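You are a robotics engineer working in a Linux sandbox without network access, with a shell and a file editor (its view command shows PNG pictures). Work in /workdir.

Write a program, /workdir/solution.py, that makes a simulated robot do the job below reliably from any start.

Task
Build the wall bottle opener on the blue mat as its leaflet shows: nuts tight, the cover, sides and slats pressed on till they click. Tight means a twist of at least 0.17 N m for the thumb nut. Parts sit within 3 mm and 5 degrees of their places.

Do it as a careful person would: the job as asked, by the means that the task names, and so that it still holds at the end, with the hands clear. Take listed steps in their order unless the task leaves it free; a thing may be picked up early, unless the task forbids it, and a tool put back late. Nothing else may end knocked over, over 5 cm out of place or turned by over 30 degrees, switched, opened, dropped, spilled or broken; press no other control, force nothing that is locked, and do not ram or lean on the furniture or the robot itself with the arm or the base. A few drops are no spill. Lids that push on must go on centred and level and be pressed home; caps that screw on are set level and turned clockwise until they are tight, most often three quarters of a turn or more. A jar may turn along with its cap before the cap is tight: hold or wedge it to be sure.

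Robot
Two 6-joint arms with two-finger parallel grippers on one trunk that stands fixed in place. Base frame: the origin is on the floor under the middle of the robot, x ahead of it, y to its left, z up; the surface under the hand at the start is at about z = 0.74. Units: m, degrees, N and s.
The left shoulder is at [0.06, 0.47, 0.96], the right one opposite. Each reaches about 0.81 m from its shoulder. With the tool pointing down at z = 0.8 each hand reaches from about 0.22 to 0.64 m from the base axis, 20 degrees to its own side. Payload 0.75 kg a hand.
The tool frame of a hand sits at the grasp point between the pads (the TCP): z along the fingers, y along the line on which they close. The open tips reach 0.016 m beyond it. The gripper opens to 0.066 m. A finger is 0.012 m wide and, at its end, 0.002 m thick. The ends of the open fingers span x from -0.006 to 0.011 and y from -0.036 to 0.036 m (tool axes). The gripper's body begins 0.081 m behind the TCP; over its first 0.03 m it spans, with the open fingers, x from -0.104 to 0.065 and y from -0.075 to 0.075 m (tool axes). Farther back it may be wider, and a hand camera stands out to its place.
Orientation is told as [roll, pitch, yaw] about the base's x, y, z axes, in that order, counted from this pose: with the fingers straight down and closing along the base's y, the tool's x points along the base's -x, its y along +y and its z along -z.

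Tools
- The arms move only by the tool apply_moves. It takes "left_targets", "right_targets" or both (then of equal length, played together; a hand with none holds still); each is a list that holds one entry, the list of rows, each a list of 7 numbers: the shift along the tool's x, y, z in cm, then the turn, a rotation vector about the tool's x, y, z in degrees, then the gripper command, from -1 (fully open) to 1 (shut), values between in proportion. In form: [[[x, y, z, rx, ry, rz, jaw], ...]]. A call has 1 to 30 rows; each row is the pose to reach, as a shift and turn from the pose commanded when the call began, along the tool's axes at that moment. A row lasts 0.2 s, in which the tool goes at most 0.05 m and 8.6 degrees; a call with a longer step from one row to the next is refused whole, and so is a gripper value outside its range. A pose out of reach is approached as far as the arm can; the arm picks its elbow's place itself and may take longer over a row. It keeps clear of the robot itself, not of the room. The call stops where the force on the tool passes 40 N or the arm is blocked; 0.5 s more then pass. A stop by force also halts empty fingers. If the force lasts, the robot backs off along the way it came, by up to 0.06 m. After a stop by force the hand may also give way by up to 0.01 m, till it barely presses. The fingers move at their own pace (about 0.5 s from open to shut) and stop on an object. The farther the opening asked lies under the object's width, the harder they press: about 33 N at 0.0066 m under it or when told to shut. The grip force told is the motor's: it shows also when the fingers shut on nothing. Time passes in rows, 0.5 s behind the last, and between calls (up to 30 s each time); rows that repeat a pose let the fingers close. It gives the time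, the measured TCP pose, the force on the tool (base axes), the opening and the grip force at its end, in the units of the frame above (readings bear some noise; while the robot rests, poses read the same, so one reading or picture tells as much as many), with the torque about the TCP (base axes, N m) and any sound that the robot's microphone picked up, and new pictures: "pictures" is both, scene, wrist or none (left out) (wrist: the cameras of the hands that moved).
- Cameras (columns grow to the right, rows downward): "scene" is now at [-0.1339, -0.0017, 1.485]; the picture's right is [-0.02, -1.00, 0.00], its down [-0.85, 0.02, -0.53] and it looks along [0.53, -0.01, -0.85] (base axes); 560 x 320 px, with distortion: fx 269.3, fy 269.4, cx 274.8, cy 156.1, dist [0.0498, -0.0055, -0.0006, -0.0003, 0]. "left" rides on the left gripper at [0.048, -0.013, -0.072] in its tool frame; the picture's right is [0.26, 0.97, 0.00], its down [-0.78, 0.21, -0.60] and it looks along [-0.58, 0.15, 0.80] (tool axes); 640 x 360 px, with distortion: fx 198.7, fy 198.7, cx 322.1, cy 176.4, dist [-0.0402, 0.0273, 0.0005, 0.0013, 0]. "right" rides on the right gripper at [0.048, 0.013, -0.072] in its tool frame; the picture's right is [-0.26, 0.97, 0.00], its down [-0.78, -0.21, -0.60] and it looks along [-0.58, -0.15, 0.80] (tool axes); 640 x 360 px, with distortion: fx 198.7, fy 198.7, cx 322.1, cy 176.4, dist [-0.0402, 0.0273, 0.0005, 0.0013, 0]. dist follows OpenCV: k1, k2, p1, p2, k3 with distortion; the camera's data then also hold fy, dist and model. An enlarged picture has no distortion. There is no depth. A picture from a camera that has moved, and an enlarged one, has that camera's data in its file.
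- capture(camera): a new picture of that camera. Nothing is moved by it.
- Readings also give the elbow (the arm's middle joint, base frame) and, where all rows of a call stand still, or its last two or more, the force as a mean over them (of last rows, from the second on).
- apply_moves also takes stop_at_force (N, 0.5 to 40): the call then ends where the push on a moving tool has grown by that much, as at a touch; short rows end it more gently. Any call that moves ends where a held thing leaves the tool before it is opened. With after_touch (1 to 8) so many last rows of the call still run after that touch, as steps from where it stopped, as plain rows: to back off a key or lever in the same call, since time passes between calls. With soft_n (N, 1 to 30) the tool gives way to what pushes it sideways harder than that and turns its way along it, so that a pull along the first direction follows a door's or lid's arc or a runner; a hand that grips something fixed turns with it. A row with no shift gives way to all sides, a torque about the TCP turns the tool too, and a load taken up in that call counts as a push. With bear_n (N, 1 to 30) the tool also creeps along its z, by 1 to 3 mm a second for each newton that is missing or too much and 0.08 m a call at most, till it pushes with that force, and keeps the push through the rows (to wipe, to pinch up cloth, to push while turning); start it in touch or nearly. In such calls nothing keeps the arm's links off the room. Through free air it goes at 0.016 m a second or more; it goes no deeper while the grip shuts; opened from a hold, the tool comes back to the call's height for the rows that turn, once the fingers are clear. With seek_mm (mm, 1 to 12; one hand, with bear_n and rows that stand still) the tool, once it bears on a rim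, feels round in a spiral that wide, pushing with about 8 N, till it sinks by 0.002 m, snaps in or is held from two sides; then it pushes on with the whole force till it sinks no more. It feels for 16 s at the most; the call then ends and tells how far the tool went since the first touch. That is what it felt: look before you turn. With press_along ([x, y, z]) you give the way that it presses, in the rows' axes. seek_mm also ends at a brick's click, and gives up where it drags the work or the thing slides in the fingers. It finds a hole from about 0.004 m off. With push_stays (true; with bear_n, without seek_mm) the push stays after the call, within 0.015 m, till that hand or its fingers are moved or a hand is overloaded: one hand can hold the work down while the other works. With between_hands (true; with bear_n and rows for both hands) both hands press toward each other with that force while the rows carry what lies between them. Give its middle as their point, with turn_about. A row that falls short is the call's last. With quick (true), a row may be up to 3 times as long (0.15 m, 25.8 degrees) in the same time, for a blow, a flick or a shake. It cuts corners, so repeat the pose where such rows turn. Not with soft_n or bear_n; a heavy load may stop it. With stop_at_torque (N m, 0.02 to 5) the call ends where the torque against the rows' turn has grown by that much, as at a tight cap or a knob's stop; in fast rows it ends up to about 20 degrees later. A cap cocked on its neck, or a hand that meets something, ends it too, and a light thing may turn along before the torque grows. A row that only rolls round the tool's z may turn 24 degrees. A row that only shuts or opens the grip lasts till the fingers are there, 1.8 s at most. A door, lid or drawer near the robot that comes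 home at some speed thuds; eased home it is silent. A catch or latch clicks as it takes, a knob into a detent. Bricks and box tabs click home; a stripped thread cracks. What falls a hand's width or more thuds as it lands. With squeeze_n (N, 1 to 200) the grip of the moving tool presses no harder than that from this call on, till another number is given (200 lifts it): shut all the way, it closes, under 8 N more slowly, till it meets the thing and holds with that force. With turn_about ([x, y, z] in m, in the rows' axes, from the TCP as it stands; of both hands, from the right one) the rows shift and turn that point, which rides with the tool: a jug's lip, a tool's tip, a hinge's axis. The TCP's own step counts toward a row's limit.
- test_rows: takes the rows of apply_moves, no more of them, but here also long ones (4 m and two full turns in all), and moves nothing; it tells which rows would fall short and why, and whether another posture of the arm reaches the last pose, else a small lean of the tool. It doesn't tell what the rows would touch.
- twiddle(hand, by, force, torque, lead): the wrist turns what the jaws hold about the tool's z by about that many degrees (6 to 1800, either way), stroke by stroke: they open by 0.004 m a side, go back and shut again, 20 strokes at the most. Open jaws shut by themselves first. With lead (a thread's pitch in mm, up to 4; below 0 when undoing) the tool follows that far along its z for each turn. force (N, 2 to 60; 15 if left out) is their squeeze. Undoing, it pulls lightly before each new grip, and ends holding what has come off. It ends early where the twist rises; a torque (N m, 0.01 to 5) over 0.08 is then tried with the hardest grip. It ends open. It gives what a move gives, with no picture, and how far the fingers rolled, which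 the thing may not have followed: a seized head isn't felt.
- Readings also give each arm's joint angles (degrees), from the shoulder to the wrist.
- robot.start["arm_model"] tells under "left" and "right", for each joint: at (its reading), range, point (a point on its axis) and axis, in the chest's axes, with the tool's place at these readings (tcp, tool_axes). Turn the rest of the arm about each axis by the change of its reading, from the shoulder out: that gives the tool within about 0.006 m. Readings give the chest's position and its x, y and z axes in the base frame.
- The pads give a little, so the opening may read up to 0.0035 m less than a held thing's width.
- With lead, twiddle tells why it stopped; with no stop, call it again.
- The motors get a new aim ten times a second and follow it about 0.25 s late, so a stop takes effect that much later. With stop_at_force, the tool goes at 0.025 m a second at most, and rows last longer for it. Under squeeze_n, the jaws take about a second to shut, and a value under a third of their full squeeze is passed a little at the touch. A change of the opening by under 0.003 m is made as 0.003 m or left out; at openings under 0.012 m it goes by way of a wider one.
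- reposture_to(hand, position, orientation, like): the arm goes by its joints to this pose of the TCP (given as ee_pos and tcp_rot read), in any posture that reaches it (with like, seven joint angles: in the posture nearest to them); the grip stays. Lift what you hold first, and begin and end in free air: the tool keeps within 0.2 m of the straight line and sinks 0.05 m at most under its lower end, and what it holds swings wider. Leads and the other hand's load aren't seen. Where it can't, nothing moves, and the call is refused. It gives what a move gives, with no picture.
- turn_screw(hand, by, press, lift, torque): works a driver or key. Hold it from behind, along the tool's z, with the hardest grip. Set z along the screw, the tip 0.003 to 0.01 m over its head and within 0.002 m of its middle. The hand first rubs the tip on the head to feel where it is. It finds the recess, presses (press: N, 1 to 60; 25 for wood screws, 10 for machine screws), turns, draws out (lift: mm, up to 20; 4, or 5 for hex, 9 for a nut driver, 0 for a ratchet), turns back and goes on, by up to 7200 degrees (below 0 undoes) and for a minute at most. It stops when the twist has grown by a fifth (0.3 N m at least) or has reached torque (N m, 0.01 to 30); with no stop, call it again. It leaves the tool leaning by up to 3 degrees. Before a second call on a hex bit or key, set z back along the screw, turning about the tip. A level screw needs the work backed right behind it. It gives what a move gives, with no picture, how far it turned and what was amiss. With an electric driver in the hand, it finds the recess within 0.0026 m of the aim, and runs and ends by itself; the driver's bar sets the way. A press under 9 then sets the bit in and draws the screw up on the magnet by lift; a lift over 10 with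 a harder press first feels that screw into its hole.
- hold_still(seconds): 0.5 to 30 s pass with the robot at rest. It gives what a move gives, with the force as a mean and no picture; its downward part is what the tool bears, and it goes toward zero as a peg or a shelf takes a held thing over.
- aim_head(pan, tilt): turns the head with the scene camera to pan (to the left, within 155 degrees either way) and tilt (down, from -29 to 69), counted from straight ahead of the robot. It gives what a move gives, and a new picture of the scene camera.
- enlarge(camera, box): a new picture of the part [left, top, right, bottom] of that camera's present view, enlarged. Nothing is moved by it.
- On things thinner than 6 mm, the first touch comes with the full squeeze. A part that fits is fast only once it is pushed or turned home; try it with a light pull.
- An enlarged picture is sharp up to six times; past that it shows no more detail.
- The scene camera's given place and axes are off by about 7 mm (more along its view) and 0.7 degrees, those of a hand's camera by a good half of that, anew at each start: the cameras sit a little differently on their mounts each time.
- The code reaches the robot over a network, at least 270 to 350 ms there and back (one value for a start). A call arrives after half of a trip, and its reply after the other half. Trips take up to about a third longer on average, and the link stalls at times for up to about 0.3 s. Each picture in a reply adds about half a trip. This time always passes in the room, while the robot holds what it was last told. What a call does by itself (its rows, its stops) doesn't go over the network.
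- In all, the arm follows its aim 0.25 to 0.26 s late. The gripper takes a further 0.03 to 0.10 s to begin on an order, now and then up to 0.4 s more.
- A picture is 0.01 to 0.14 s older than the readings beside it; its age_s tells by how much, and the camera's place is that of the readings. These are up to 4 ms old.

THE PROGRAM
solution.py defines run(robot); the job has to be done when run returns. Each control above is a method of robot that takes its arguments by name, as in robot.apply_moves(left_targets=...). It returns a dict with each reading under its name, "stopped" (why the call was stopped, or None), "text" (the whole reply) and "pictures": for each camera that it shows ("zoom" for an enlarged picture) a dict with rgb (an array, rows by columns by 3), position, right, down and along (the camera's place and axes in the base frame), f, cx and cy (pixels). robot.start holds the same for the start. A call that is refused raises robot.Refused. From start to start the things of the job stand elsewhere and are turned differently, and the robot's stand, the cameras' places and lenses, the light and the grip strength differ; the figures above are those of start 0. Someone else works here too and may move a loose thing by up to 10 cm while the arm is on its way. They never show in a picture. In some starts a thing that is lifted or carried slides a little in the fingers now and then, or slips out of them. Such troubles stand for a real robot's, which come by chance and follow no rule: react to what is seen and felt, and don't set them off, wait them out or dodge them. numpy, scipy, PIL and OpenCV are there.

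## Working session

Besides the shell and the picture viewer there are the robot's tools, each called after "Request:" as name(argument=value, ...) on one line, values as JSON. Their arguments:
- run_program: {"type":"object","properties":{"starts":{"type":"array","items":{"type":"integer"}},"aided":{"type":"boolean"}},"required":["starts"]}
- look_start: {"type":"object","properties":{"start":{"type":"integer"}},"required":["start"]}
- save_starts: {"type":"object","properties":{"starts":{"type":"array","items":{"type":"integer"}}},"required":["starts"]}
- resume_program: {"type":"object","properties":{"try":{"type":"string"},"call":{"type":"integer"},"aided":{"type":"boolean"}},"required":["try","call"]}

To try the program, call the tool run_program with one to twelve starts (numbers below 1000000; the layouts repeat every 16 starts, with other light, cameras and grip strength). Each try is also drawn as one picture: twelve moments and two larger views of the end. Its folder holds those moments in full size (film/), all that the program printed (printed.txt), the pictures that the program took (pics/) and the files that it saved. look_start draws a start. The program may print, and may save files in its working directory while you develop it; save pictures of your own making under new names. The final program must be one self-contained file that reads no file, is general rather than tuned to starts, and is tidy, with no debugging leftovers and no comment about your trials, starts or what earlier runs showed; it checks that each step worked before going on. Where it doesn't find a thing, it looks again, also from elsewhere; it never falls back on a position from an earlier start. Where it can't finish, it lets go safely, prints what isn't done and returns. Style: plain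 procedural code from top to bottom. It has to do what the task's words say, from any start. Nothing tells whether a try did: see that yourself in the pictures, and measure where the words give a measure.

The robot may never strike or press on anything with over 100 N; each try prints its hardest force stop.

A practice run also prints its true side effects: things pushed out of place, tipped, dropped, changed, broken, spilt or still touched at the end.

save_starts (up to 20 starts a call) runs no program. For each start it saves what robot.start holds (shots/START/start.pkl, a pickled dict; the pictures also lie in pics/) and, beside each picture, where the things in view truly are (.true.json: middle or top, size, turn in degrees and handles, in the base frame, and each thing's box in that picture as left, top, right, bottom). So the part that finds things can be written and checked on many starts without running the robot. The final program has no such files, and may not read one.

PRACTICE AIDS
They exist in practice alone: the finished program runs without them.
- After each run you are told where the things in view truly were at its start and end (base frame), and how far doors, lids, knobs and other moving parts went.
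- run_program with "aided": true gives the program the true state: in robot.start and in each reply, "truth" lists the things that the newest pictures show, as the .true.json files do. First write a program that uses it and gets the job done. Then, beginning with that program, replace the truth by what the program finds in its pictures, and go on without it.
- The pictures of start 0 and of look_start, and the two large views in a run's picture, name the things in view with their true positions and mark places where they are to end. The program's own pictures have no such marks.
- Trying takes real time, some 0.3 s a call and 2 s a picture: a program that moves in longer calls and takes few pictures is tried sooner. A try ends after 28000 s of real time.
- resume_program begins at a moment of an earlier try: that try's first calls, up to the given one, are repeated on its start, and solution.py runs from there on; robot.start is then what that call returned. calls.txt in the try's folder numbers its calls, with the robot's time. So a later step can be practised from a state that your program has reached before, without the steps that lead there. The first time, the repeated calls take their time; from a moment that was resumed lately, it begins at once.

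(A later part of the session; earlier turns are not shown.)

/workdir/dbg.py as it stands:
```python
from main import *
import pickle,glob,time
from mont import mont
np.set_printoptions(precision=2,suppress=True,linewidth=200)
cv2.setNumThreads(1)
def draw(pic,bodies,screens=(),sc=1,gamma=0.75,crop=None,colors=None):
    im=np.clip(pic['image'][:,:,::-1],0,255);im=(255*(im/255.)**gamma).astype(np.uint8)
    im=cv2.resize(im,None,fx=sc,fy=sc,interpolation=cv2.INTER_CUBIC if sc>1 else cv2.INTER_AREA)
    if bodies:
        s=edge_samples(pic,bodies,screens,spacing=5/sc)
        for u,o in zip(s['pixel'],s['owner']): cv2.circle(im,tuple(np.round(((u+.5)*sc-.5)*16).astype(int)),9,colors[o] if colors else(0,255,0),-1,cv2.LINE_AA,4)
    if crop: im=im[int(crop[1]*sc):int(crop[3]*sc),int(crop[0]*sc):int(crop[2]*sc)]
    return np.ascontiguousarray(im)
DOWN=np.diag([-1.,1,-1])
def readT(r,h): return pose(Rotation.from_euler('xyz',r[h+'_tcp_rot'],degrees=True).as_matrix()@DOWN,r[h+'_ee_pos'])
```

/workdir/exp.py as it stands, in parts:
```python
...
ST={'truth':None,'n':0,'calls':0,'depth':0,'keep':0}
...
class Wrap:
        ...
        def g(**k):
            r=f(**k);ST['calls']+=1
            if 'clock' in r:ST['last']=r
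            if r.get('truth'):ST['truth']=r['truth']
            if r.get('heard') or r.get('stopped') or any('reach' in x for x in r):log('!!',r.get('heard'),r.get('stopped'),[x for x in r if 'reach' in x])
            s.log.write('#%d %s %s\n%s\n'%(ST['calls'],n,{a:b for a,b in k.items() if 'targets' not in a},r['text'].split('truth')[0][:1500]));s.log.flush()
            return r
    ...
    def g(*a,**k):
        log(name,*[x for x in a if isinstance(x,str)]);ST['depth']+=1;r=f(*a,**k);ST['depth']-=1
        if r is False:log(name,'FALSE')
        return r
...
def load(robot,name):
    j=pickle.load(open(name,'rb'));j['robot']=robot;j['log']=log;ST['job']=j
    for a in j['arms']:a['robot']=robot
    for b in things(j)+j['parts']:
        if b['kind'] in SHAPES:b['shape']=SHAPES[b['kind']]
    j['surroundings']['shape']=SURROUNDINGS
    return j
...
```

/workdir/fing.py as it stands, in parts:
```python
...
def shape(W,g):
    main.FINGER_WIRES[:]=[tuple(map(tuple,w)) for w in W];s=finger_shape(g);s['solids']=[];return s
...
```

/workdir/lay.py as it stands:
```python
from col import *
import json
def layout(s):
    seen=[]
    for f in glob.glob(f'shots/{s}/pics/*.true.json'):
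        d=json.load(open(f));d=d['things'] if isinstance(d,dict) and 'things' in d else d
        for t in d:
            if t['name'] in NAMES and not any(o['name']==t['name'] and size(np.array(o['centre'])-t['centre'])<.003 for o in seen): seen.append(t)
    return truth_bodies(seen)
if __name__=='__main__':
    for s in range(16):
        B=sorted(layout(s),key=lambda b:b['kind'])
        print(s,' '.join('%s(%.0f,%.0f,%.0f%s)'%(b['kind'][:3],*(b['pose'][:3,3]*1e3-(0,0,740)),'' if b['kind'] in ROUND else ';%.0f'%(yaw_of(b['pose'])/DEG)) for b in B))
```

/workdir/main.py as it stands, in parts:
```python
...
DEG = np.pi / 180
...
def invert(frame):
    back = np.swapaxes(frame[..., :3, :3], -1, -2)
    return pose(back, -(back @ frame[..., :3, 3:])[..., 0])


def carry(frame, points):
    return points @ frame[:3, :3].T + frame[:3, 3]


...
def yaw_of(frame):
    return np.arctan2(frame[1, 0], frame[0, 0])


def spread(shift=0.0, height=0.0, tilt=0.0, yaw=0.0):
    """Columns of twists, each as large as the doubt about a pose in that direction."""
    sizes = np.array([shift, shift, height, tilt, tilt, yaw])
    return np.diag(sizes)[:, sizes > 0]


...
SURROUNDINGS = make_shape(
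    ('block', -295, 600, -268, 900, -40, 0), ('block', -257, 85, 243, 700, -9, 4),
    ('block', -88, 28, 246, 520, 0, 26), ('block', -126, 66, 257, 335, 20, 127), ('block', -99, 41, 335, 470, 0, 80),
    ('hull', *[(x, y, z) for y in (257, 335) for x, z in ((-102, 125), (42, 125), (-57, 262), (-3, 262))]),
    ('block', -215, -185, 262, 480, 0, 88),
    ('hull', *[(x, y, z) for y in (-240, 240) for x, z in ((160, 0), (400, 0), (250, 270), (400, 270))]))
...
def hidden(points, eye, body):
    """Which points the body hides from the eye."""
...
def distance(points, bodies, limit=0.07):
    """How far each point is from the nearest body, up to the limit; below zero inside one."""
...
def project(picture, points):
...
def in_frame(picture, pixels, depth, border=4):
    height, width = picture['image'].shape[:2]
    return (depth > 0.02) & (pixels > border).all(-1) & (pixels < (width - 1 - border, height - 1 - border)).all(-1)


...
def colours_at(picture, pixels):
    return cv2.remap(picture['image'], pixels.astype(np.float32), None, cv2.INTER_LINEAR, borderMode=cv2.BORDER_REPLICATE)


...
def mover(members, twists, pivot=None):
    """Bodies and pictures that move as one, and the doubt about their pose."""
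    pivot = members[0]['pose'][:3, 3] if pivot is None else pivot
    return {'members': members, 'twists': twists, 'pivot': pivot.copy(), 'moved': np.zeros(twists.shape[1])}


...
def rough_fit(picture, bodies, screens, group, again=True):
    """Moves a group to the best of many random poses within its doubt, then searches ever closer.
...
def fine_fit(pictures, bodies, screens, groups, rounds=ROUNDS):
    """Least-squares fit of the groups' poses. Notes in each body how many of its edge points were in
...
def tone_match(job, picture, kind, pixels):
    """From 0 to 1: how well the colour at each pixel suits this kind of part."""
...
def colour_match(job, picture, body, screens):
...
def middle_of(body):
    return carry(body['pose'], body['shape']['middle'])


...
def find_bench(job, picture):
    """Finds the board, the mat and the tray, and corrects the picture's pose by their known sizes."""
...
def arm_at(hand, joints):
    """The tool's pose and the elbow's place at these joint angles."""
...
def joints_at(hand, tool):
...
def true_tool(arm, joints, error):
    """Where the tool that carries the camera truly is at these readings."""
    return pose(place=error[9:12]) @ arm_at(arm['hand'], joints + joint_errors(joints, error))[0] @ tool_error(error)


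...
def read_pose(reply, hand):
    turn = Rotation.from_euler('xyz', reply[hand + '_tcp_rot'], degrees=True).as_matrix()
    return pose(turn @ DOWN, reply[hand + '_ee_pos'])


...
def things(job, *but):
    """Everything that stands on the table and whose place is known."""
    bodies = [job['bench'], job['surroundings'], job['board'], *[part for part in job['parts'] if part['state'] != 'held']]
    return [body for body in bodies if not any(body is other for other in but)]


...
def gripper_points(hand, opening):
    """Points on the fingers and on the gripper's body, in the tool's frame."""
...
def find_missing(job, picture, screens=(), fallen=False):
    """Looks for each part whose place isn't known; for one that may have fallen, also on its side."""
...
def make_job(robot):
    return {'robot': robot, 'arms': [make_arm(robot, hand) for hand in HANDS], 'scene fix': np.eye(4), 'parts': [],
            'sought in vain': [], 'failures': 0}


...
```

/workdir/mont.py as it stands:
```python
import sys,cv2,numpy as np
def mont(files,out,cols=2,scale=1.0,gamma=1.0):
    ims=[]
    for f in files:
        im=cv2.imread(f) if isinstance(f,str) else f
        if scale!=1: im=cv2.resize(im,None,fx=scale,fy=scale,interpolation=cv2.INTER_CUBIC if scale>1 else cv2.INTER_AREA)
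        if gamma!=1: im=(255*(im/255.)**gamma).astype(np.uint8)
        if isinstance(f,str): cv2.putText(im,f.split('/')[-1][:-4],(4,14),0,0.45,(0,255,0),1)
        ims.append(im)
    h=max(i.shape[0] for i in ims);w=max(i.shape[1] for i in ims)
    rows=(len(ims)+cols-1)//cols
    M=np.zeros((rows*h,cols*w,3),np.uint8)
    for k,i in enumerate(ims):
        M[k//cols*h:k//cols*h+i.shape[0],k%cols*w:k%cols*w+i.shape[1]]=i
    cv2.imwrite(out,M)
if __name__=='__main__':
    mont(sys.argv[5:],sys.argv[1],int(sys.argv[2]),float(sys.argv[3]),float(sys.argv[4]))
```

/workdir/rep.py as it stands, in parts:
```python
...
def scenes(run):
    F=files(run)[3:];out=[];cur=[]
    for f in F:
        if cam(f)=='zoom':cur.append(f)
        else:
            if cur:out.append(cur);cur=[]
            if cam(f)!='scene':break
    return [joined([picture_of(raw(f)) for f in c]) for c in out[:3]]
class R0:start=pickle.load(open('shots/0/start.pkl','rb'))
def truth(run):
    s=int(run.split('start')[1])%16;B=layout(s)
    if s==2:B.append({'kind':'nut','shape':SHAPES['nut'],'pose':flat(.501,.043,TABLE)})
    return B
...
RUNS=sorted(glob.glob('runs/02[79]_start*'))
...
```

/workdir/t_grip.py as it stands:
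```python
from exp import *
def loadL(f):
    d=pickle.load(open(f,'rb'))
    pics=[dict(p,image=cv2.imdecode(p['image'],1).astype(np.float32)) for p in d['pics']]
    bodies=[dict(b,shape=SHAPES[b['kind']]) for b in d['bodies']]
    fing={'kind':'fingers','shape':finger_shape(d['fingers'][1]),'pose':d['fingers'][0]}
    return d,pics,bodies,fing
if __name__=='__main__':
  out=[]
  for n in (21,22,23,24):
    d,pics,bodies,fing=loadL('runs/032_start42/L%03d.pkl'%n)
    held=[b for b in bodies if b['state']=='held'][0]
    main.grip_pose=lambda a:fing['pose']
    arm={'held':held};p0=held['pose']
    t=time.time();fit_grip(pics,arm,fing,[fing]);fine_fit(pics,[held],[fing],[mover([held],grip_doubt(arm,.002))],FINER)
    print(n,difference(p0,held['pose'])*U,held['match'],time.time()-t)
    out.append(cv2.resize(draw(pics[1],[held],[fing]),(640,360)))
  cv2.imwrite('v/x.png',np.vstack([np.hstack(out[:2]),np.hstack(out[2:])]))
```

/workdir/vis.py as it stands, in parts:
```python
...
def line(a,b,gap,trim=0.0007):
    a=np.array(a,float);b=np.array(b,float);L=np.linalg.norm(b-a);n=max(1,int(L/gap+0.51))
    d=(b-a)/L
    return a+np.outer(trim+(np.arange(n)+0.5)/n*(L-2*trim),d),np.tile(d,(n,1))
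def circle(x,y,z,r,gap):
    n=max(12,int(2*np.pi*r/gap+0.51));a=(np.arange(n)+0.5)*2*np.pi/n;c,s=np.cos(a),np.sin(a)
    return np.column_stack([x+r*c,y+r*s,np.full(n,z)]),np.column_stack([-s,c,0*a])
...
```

View /workdir/v/x.png

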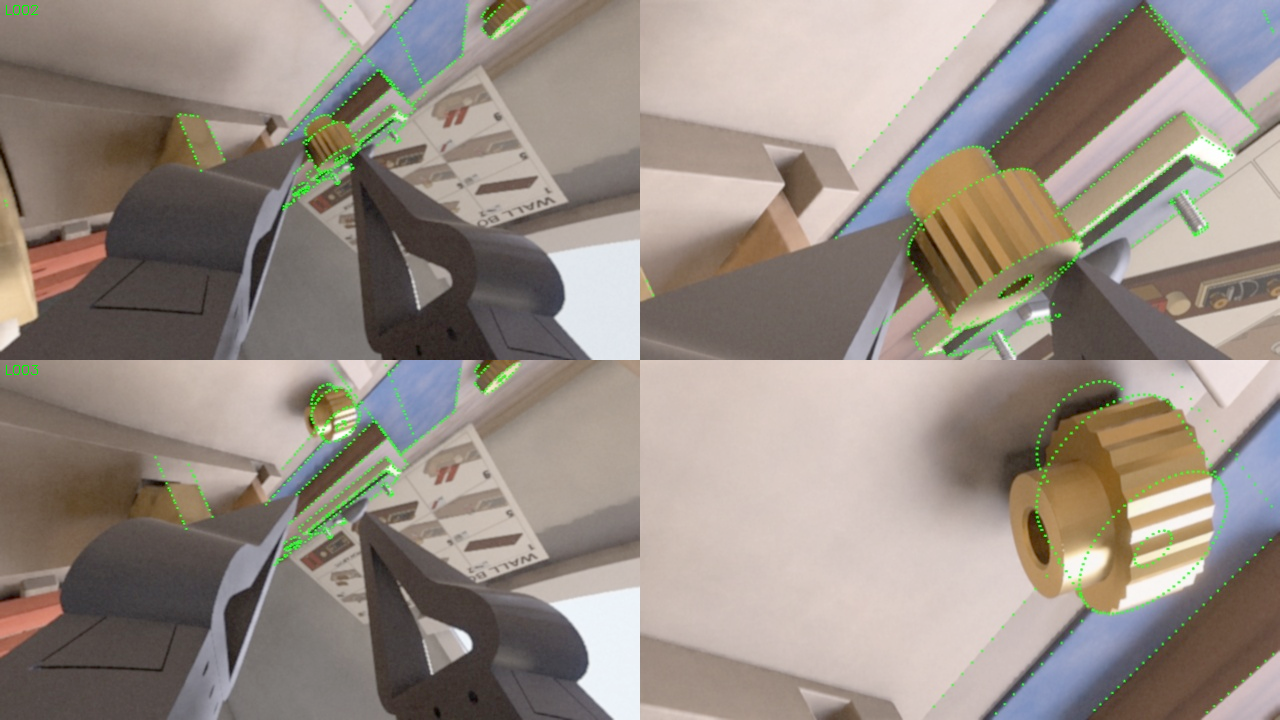

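```bash
cd /workdir; export PYTHONPATH=.:$PYTHONPATH OMP_NUM_THREADS=1; cat > t_c1.py <<'EOF'
from t_grip import *
class R: start=pickle.load(open('shots/0/start.pkl','rb'))
ST['f']=sys.stdout
job=load(R,'runs/037_start28/s11_216.pkl');arm=job['arms'][0]
np.set_printoptions(precision=1)
for P,T in (([0.4113,0.0135,0.7937],[43.0,-27.7,-72.7]),([0.396,0.0134,0.8068],[41.3,-25.6,-72.9])):
  q=joints_at('left',read_pose({'left_ee_pos':P,'left_tcp_rot':T},'left'));g=true_tool(arm,q,arm['error'])@arm['fingers']
  print(q/DEG,g[:3,3]*1e3,g[:3,2]*100,arm_at('left',q)[1]*1e3)
  f,b=gripper_points('left',.0255)
  for o in things(job):
    for nm,pts in (('f',f),('b',b)):
      d=distance(carry(g,pts),[o]);k=d.argmin()
      if d[k]<.04:print(o['kind'],nm,round(d[k]*1e3,1),pts[k]*1e3,carry(g,pts[k])*1e3)
  B=carry(g,b);print(B[B[:,2].argmin()]*1e3,B[B[:,0].argmin()]*1e3,b[B[:,0].argmin()]*1e3)
EOF
ls runs/037_start28/*.pkl | tail -2; python3 t_c1.py; python3 mont.py v/x.png 2 1 .8 runs/037_start28/film/*0[1-4]*.png; ls runs/037_start28/film
```

```text
runs/037_start28/s11_216.pkl
runs/037_start28/s2_151.pkl
[-65.1  45.7  87.   73.7  41.1 -60. ] [402.9  25.3 795.5] [ 76.1 -13.3 -63.6] [ 168.2  237.5 1126.7]
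bench f 25.4 [ -5.  -15.8  16. ] [406.6  11.2 777.8]
surroundings f 33.3 [  5.  -15.8  16. ] [404.4  19.8 773.3]
side f 30.8 [-28.  -43.8 -85. ] [318.1  -9.  834.9]
side b 5.8 [-28. -75. -83.] [300.6 -24.6 814.1]
side f 5.4 [-25.  -43.8 -39. ] [352.4 -12.5 804.3]
bottom f 13.8 [ 26.5 -18.8 -58. ] [341.3  46.6 808.7]
bottom b 0.4 [ 48. -25. -68.] [325.   63.4 801.4]
nut f 20.2 [  5.  -12.8  16. ] [406.2  21.2 775.1]
[287.8  23.7 788.7] [224.9  60.2 890. ] [  28.  -32. -200.]
[-66.2  42.8  88.3  68.2  41.7 -54.1] [387.8  25.7 808.7] [ 73.5 -12.5 -66.6] [ 159.8  243.4 1139.5]
bench f 36.5 [ -5.  -15.8  16. ] [390.6  12.  790.4]
side f 31.4 [ -4.1 -39.1 -38. ] [335.9   8.8 811.7]
side b 26.2 [-28. -75. -83.] [285.4 -23.2 829.5]
side f 11.6 [-17.6 -30.9 -19.1] [358.1  -1.7 809.8]
bottom f 23.5 [ 25.  -18.8 -51. ] [332.5  45.3 820.6]
bottom b 15.3 [ 60. -25. -68.] [308.   75.3 813.4]
nut f 35.5 [  5.  -12.8  16. ] [390.2  22.2 788.1]
[272.5  25.9 806. ] [213.8  60.5 910.4] [  28.  -32. -200.]
00_279s.png
01_298s.png
02_314s.png
03_314s.png
04_331s.png
05_350s.png
06_351s.png
07_388s.png
08_410s.png
09_410s.png
10_431s.png
11_436s.png
```

```bash
cd /workdir; export PYTHONPATH=.:$PYTHONPATH OMP_NUM_THREADS=1; cat > t_c2.py <<'EOF'
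from exp import *
for f in sys.argv[1:]:
    j=pickle.load(open(f,'rb'));print(f)
    for p in j['parts']:print('  ',p['kind'],p['state'],middle_of(p)*1e3,round(yaw_of(p['pose'])/DEG),round(np.arccos(p['pose'][2,2].clip(-1,1))/DEG),round(p.get('merit',0),2),p['seen'],round(p['match'],2))
EOF
python3 t_c2.py runs/032_start28/s0_*.pkl runs/032_start28/s2_151.pkl runs/037_start28/s11_216.pkl; ls runs/032_start28/pics | head -20
```

```text
runs/032_start28/s0_36.pkl
   side loose [304.6 -51.3 777.6] 90 0 0.78 76 0.76
   side loose [354.7 -51.6 777.7] 90 0 0.76 57 0.7
   plinth loose [313.2  92.3 757.9] 90 0 0.84 2 0.87
   opener loose [419.1  92.6 762.5] -20 0 0.72 39 0.7
   slat loose [ 353.4 -229.1  757.2] 90 0 0.88 0 0
   slat loose [ 353.9 -158.4  757.5] 90 0 0.83 0 0
   cover loose [ 483.3 -295.9  752.8] -1 0 0.81 0 0
   nut loose [554.2 149.7 750.4] 0 0 0.63 17 0.55
   nut loose [650.9 182.1 750.4] 0 0 0.62 0 0.0
   slug loose [ 454.8 -105.6  752. ] -1 0 0.57 68 0.66
   bottom loose [374.9  63.2 776.5] 0 0 0.71 52 0.38
runs/032_start28/s2_151.pkl
   side loose [304.4 -51.7 777.8] 90 0 0.78 0 0
   side loose [357.1 -52.1 777.5] 90 0 0.76 0 0
   plinth set [536.4 -15.5 768. ] 90 0 0.84 302 0.81
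   opener set [536.5 -15.5 783.5] -90 0 0.72 376 0.79
   slat loose [ 353.7 -227.9  757.1] 90 0 0.88 0 0
   slat loose [ 355.3 -157.   757.1] 90 0 0.83 0 0
   cover loose [ 482.5 -296.1  752.7] -1 0 0.81 0 0
   nut loose [553.7 150.9 750.5] 0 0 0.63 30 0.71
   nut loose [650.9 183.7 750.6] 0 0 0.62 19 0.54
   slug loose [ 454.6 -104.8  752. ] -1 0 0.57 0 0
   bottom loose [378.2  68.4 776.6] 0 0 0.71 0 0.0
runs/037_start28/s11_216.pkl
   side loose [303.7 -51.7 777.8] 90 0 0.78 0 0
   side loose [353.3 -53.9 777.5] 90 0 0.76 0 0
   plinth set [536.5 -15.5 767.8] 90 0 0.84 247 0.55
   opener set [536.5 -15.5 783.3] -90 0 0.72 366 0.61
   slat loose [ 353.2 -227.4  757. ] 90 0 0.88 91 0.78
   slat loose [ 353.9 -156.9  757.2] 90 0 0.83 89 0.53
   cover loose [ 482.8 -295.9  752.7] -1 0 0.81 26 0.84
   nut set [536.7  29.5 788.4] -50 0 0.63 255 0.76
   slug loose [ 455.1 -105.4  752.1] -1 0 0.57 41 0.71
   bottom loose [316.3  62.3 776.5] 0 0 0.49 0 0
   nut loose [420.7  47.8 755.9] -44 90 0.52 0 0
000_left.json
000_left.png
000_right.json
000_right.png
000_scene.json
000_scene.png
003_scene.json
003_scene.png
004_scene.json
004_scene.png
005_zoom.json
005_zoom.png
006_zoom.json
006_zoom.png
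007_zoom.json
007_zoom.png
008_zoom.json
008_zoom.png
012_left.json
012_left.png
```

```bash
cd /workdir; cat rep.py rep2.py; ls runs | wc -l; du -sh runs; df -h . | tail -1
```

```text
"""offline replay of the first pictures of a run"""
from lay import *
import main,os,sys,time
def raw(f):
    d=json.load(open(f[:-4]+'.json'));d['rgb']=cv2.imread(f)[...,::-1];return d
def files(run):return sorted(glob.glob(run+'/pics/*.png'),key=lambda f:int(os.path.basename(f).split('_')[0]))
def cam(f):return f.rsplit('_',1)[1][:-4]
def scenes(run):
    F=files(run)[3:];out=[];cur=[]
    for f in F:
        if cam(f)=='zoom':cur.append(f)
        else:
            if cur:out.append(cur);cur=[]
            if cam(f)!='scene':break
    return [joined([picture_of(raw(f)) for f in c]) for c in out[:3]]
class R0:start=pickle.load(open('shots/0/start.pkl','rb'))
def truth(run):
    s=int(run.split('start')[1])%16;B=layout(s)
    if s==2:B.append({'kind':'nut','shape':SHAPES['nut'],'pose':flat(.501,.043,TABLE)})
    return B
def errs(job,B):
    tb=[x for x in B if x['kind']=='board'][0];out=[]
    for f in job['parts']:
        k=f['kind'];r=invert(job['board']['pose'])@f['pose'];d=min((difference(invert(tb['pose'])@t['pose'],r) for t in B if t['kind']==k),key=lambda d:size(d[:3]));per=SYMMETRY[k]
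        out.append((k,size(d[:3])*1e3,0 if k in ROUND else (d[5]/DEG+per/2)%per-per/2))
    return out
RUNS=sorted(glob.glob('runs/02[79]_start*'))
if __name__=='__main__':
  for run in [r for r in RUNS if len(sys.argv)<2 or r.split('start')[1] in sys.argv[1:]]:
    B=truth(run);tb=[x for x in B if x['kind']=='board'][0]
    for p in scenes(run):
        t=time.time();job=make_job(R0);g=p['pose'];ok=find_bench(job,p)
        if 'board' not in job:print(run,'NO BOARD');continue
        find_missing(job,p);E=errs(job,B)
        print(run[9:],ok,'f%.0f'%p['focal'][0],'bench %.2f board %.2f'%(job['bench']['match'],job['board']['match']),np.round(difference(tb['pose'],job['board']['pose'])[[0,1,5]]*(1e3,1e3,57.3),1),'fix',np.round(difference(g,p['pose'])*np.r_[[1e3]*3,[57.3]*3],1),missing(job),' '.join('%s %.0f/%.0f'%e for e in E if e[1]>3.5 or abs(e[2])>3),'%.0fs'%(time.time()-t),flush=True)
from rep import *
import types
U=np.r_[[1e3]*3,[57.3]*3]
def replay(run,upto=6,show=None):
    F=files(run);start=pickle.load(open('shots/0/start.pkl','rb'))
    B=truth(run);job=make_job(R0);p=scenes(run)[0];assert find_bench(job,p);job['board'].update(stirred=False);find_missing(job,p);job['log']=print
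    H=[f for f in F[3:]];i=next(k for k,f in enumerate(H) if cam(f) in HANDS);H=H[i:]
    class Rb:
        def capture(s,camera):f=H.pop(0);assert cam(f)==camera;return {'pictures':{camera:raw(f)}}
        def enlarge(s,camera,box):f=H.pop(0);assert cam(f)=='zoom';return {'pictures':{'zoom':raw(f)}}
    main.set_opening=lambda arm,o:arm.update(gap=o);out=[];ims=[]
    for n in range(upto):
        arm=job['arms'][HANDS.index(cam(H[0]))];arm['robot']=Rb()
        if cam(H[1])=='zoom':
            if not np.array_equal(arm['fingers'],np.eye(4)):break
            arm['joints']=joints_at(arm['hand'],picture_of(raw(H[0]))['pose']@invert(arm['mount']));measure_fingers(arm)
        arm['gap']=.014;r=look(job,arm);d=job['debug'];c=d[5]
        out.append('%s%s%d %.2f %.2f %.0f/%.1f'%('' if r is not None else '!',arm['hand'][0],d[6],d[4],job['board']['match'],*[size(x) for x in((c['twists']@c['moved'])*U).reshape(2,3)]))
        if show:ims.append(draw(d[0][0],things(job,job['surroundings']),[fingers_of(arm)]))
        if r is not None:find_missing(job,r,[fingers_of(arm)])
    if show:from mont import mont;mont(ims,'v/a.png',2)
    return job,out,B
if __name__=='__main__':
  for run in [r for r in RUNS if (len(sys.argv)<2 or r.split('start')[1] in sys.argv[1:]) and '19' not in r]:
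    t=time.time();job,out,B=replay(run,show=len(sys.argv)==2)
    print(run[14:],' | '.join(out),missing(job),' '.join('%s %.0f/%.0f'%e for e in errs(job,B) if e[1]>2.5 or abs(e[2])>3),'%.0fs'%(time.time()-t),flush=True)
71
4.2G	runs
/dev/vda        252G  5.7G   76G   8% /
```

```bash
cd /workdir; export PYTHONPATH=.:$PYTHONPATH OMP_NUM_THREADS=1; sed -i "s#runs/02\[79\]_start\*'))#runs/02[79]_start*')+glob.glob('runs/032_start*'))#" rep.py; ls -d runs/02[79]_start* | tr '\n' ' '; (python3 rep.py 28 30 33 34 36 37 > /tmp/a.txt &  python3 rep.py 39 40 41 42 45 47 > /tmp/b.txt; wait); cat /tmp/a.txt /tmp/b.txt
```

```text
runs/027_start0 runs/027_start1 runs/027_start2 runs/027_start3 runs/027_start5 runs/027_start6 runs/029_start17 runs/029_start18 runs/029_start19 runs/029_start20 runs/029_start21 runs/029_start23 runs/029_start25 runs/029_start26 runs/029_start27 start28 True f829 bench 0.56 board 0.82 [-8.8  6.7  0.3] fix [-1.9 -1.5  3.7  0.1  0.  -0. ] ['bottom'] nut 4/0 nut 4/0 10s
start30 True f910 bench 0.62 board 0.87 [ 6.2 -2.   0.4] fix [ 1.6 -2.2 -2.8  0.5  0.9  0.1] []  10s
start33 True f837 bench 0.59 board 0.89 [ 1.9 14.3  0.9] fix [-2.2  0.7  4.6 -0.6 -0.2  0.1] ['plinth'] side 11/0 10s
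start34 True f796 bench 0.57 board 0.83 [ 6.   4.6 -0.1] fix [-0.1  2.   7.6 -0.2  0.5  0. ] ['side', 'bottom', 'nut'] side 12/0 9s
start36 True f792 bench 0.65 board 0.84 [ 3.1 15.9  0.5] fix [-3.1  2.4 -3.1 -0.4 -0.   0.1] []  10s
start37 True f1059 bench 0.62 board 0.85 [-6.3  3.9  0. ] fix [-2.1 -0.3 -7.8 -0.1 -0.4  0. ] []  10s
start39 True f822 bench 0.56 board 0.86 [ 6.8  1.1 -0.3] fix [ 1.3  1.9 -5.1 -0.2  0.6 -0.1] []  10s
start40 True f773 bench 0.59 board 0.85 [-4.1  4.9  0.5] fix [-2.4 -1.5 -6.2 -0.1 -0.1  0.1] []  10s
start41 True f1028 bench 0.56 board 0.83 [10.7  8.9  0.4] fix [-1.6 -2.3  5.2  0.3  0.5  0. ] []  10s
start42 True f937 bench 0.61 board 0.85 [-2.2  4.9 -0.2] fix [-5.3  1.6 -9.4 -0.1 -0.8  0.1] []  11s
start45 True f990 bench 0.59 board 0.87 [-0.2  9.2  0.6] fix [-6.  -1.2  4.3  0.  -1.   0.1] []  11s
start47 True f822 bench 0.62 board 0.88 [-9.9 -2.5  0.5] fix [ -0.   -1.7 -11.7   0.3  -0.2   0.1] []  10s
```

```bash
cd /workdir; export PYTHONPATH=.:$PYTHONPATH OMP_NUM_THREADS=1; cat > t_sc.py <<'EOF'
from rep import *
from dbg import draw
I=[]
for run in sys.argv[1:]:
    p=scenes('runs/'+run)[0];job=make_job(R0);find_bench(job,p);find_missing(job,p)
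    c=project(p,carry(job['bench']['pose'],np.array([-.15,0.02,.02])))[0].astype(int)
    for B in ([],things(job,job['surroundings'])):
        I.append(draw(p,B,sc=1.4,gamma=.7,crop=(c[0]-230,c[1]-120,c[0]+230,c[1]+110)))
h=min(i.shape[0] for i in I);w=min(i.shape[1] for i in I);I=[i[:h,:w] for i in I]
cv2.imwrite('v/x.png',np.vstack([np.hstack(I[i:i+2]) for i in range(0,len(I),2)]))
EOF
python3 t_sc.py 032_start28 032_start33 032_start34
```

```text
(no output)
```

View /workdir/v/x.png

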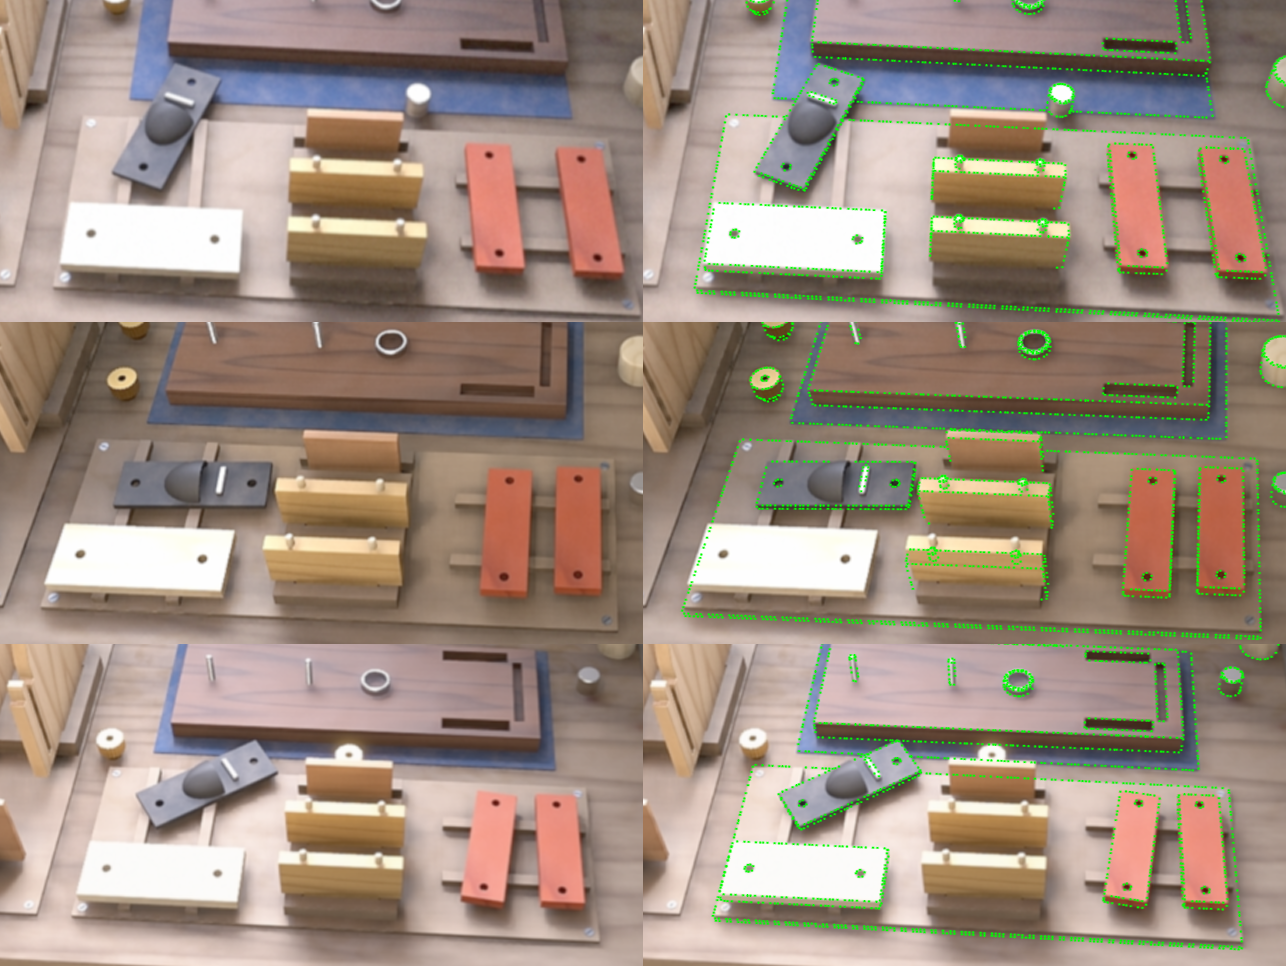

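```bash
cd /workdir; export PYTHONPATH=.:$PYTHONPATH OMP_NUM_THREADS=1; cat > mkset.py <<'EOF'
"""cache: scene picture + bench + truly placed parts for each run"""
from rep import *
os.makedirs('set',exist_ok=True)
for run in RUNS[int(sys.argv[1])::2]:
    f='set/%s.pkl'%run[5:]
    if os.path.exists(f):continue
    B=truth(run);tb=[x for x in B if x['kind']=='board'][0]
    p=scenes(run)[0];job=make_job(R0)
    if not find_bench(job,p):print(run,'no');continue
    T=[dict(b,pose=job['board']['pose']@invert(tb['pose'])@b['pose'],state='loose') for b in B if b is not tb]
    for b in T:
        sc=[job['bench'],job['board']]+[o for o in T if o is not b]
        rough_fit(p,[b],sc,mover([b],spread(.002,0,0,1*DEG)));fine_fit([p],[b],sc,[mover([b],spread(.003,.001,0,2*DEG))])
    pickle.dump(dict(pic={k:p[k] for k in('pose','focal','centre','lens')},image=p['image'].astype(np.float16),board=job['board'],bench=job['bench'],parts=T),open(f,'wb'))
EOF
(python3 mkset.py 0 & python3 mkset.py 1; wait); cat > t_tone.py <<'EOF'
from rep import *
def getset(f):
    d=pickle.load(open(f,'rb'));p=dict(d['pic'],image=d['image'].astype(np.float32));job=make_job(R0)
    job.update(board=d['board'],bench=d['bench'],surroundings={'kind':'surroundings','shape':SURROUNDINGS,'pose':d['bench']['pose']})
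    return job,p,d['parts']
SET=sorted(glob.glob('set/*.pkl'))
if __name__=='__main__':
  for f in SET:
    job,p,T=getset(f);o=[]
    for b in sorted(T,key=lambda b:b['kind']):
        sc=things(job)+[x for x in T if x is not b];o.append('%s %2.0f/%2.0f'%(b['kind'][:3],b['match']*100,colour_match(job,p,b,sc)*100))
    print(f[13:-4].ljust(2),np.round(p['table tone']).astype(int),' '.join(o))
EOF
python3 t_tone.py
```

```text
0  [97 72 61] bot 92/62 cov 81/88 nut 89/73 nut 90/89 ope 90/70 pli 90/97 sid 77/91 sid 79/86 sla 88/95 sla 81/92 slu 67/82
1  [95 69 57] bot 90/78 cov 87/92 nut 89/64 nut 91/64 ope 80/66 pli 89/19 sid 81/63 sid 80/87 sla 97/95 sla 96/94 slu 70/86
2  [109  84  80] bot 93/35 cov 88/76 nut 90/47 nut 98/24 ope 80/66 pli 92/88 sid 91/66 sid 90/49 sla 94/36 sla 88/60 slu 83/51
3  [83 63 56] bot 97/72 cov 86/90 nut 91/82 nut 91/65 ope 86/72 pli 94/69 sid 87/73 sid 86/68 sla 95/79 sla 82/89 slu 71/80
5  [126  95  80] bot 91/94 cov 86/91 nut 87/71 nut 87/79 ope 76/53 pli 88/18 sid 84/33 sid 81/52 sla 94/95 sla 94/95 slu 74/91
6  [110  90  81] bot 97/18 cov 83/76 nut 94/39 nut 69/67 ope 80/59 pli 91/59 sid 89/39 sid 87/32 sla 91/79 sla 84/77 slu 69/63
17 [108  86  85] bot 91/62 cov 88/92 nut 84/32 nut 89/55 ope 83/76 pli 90/96 sid 85/89 sid 84/81 sla 94/86 sla 94/91 slu 75/89
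18 [111  87  84] bot 92/60 cov 86/96 nut 91/47 nut 98/69 ope 85/81 pli 92/93 sid 89/90 sid 89/80 sla 94/91 sla 83/92 slu 76/65
19 [103  82  81] bot 95/57 cov 84/94 nut 90/44 nut 93/57 ope 84/80 pli 93/94 sid 91/91 sid 90/80 sla 95/90 sla 86/93 slu 71/77
20 [99 70 55] bot 94/73 cov 85/92 nut 85/79 nut 83/76 ope 91/69 pli 95/79 sid 89/85 sid 89/79 sla 82/87 sla 78/89 slu 63/76
21 [115  91  85] bot 93/28 cov 88/87 nut 89/71 nut 91/62 ope 79/69 pli 91/90 sid 85/84 sid 86/64 sla 95/64 sla 94/78 slu 70/57
23 [116  90  87] bot 92/59 cov 88/96 nut 90/48 nut 92/41 ope 86/72 pli 92/91 sid 88/86 sid 87/77 sla 94/75 sla 91/89 slu 73/85
25 [93 67 56] bot 91/71 cov 85/94 nut 91/89 nut 88/89 ope 90/65 pli 91/83 sid 86/71 sid 86/75 sla 89/89 sla 84/92 slu 79/91
26 [86 65 59] bot 94/77 cov 82/91 nut 85/89 nut 88/87 ope 91/71 pli 94/95 sid 80/94 sid 83/91 sla 92/88 sla 85/86 slu 71/83
27 [110  79  67] bot 90/63 cov 84/92 nut 94/93 nut 91/68 ope 89/58 pli 90/36 sid 77/93 sid 79/87 sla 91/95 sla 93/92 slu 72/89
28 [124 102 104] bot 96/ 9 cov 85/90 nut 90/32 nut 87/42 ope 77/56 pli 86/93 sid 88/53 sid 88/53 sla 87/93 sla 91/93 slu 82/41
30 [112  87  75] bot 95/60 cov 85/93 nut 88/82 nut 84/76 ope 91/63 pli 94/75 sid 88/89 sid 89/84 sla 91/89 sla 88/90 slu 76/83
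33 [106  79  64] bot 92/87 cov 87/92 nut 87/63 nut 91/63 ope 88/49 pli 92/12 sid 85/40 sid 83/54 sla 97/93 sla 96/93 slu 73/85
34 [151 124 115] bot 89/15 cov 87/78 nut 86/26 nut 98/ 5 ope 79/60 pli 88/55 sid 88/17 sid 83/11 sla 94/38 sla 87/77 slu 84/46
36 [101  79  76] bot 97/52 cov 88/96 nut 88/38 nut 90/70 ope 89/80 pli 95/91 sid 91/90 sid 91/77 sla 86/88 sla 86/93 slu 66/82
37 [112  89  87] bot 93/54 cov 80/91 nut 92/44 nut 94/66 ope 83/66 pli 97/94 sid 85/89 sid 84/77 sla 96/78 sla 94/88 slu 67/48
39 [123  91  81] bot 89/65 cov 86/95 nut 88/66 nut 89/78 ope 90/66 pli 91/87 sid 83/87 sid 84/82 sla 94/84 sla 91/92 slu 74/91
40 [115  91  85] bot 91/83 cov 85/93 nut 87/79 nut 90/46 ope 89/73 pli 90/94 sid 84/94 sid 83/90 sla 95/95 sla 94/94 slu 74/94
41 [112  81  66] bot 88/59 cov 82/85 nut 92/79 nut 84/80 ope 89/72 pli 88/98 sid 78/94 sid 79/86 sla 88/94 sla 84/94 slu 74/83
42 [98 71 58] bot 94/70 cov 83/92 nut 88/88 nut 92/81 ope 90/75 pli 94/76 sid 82/92 sid 83/89 sla 93/94 sla 87/94 slu 70/86
45 [91 63 49] bot 94/70 cov 85/92 nut 92/61 nut 87/76 ope 91/58 pli 92/63 sid 89/58 sid 88/61 sla 92/78 sla 85/82 slu 66/82
47 [102  80  66] bot 96/80 cov 84/91 nut 84/45 nut 84/66 ope 86/75 pli 97/36 sid 88/81 sid 83/80 sla 81/89 sla 78/91 slu 80/83
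```

```bash
cd /workdir; export PYTHONPATH=.:$PYTHONPATH OMP_NUM_THREADS=1; cat > t_tone2.py <<'EOF'
from t_tone import *
D={}
for f in SET:
    job,p,T=getset(f);tone_match(job,p,'nut',np.zeros((3,2)))
    for b in T:
        sc=things(job)+[x for x in T if x is not b];c=b['shape']['corners'];mix=np.random.default_rng(0).dirichlet(np.full(len(c),2.5/len(c)),60)
        P=carry(b['pose'],mix@c);px,dp=project(p,P);ok=in_frame(p,px,dp)
        for s in sc:ok&=~hidden(P,p['pose'][:3,3],s)
        if ok.sum()<5:continue
        L=np.log((colours_at(p,px[ok][None])[0]+8)/(p['table tone']+8));D.setdefault(b['kind'],[]).append((f[13:-4],np.column_stack([L.mean(1),-np.diff(L)])))
pickle.dump(D,open('tones.pkl','wb'))
S=300;im=np.full((4*S,4*S,3),255,np.uint8)
for i,k in enumerate(TONES):
    for j in (1,2):
        ox,oy=(i%2*2+j-1)*S,i//2*S
        xy=lambda t:(int(ox+S*(t[0]+1.3)/3),int(oy+S*(1-(t[j]+.6)/1.7)))
        cv2.rectangle(im,(ox,oy),(ox+S,oy+S),(0,0,0));cv2.putText(im,k+' %d'%j,(ox+5,oy+15),0,.5,(0,0,0))
        cv2.drawMarker(im,xy((0,0,0)),(0,0,0))
        for n,(r,t) in enumerate(D[k]):
            col=tuple(map(int,np.random.default_rng(int(r)).integers(0,220,3)))
            for q in t:cv2.circle(im,xy(q),1,col,-1)
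        cv2.line(im,xy(TONES[k][0]),xy(TONES[k][1]),(0,0,255),2)
cv2.imwrite('v/x.png',im)
EOF
python3 t_tone2.py
```

```text
(no output)
```

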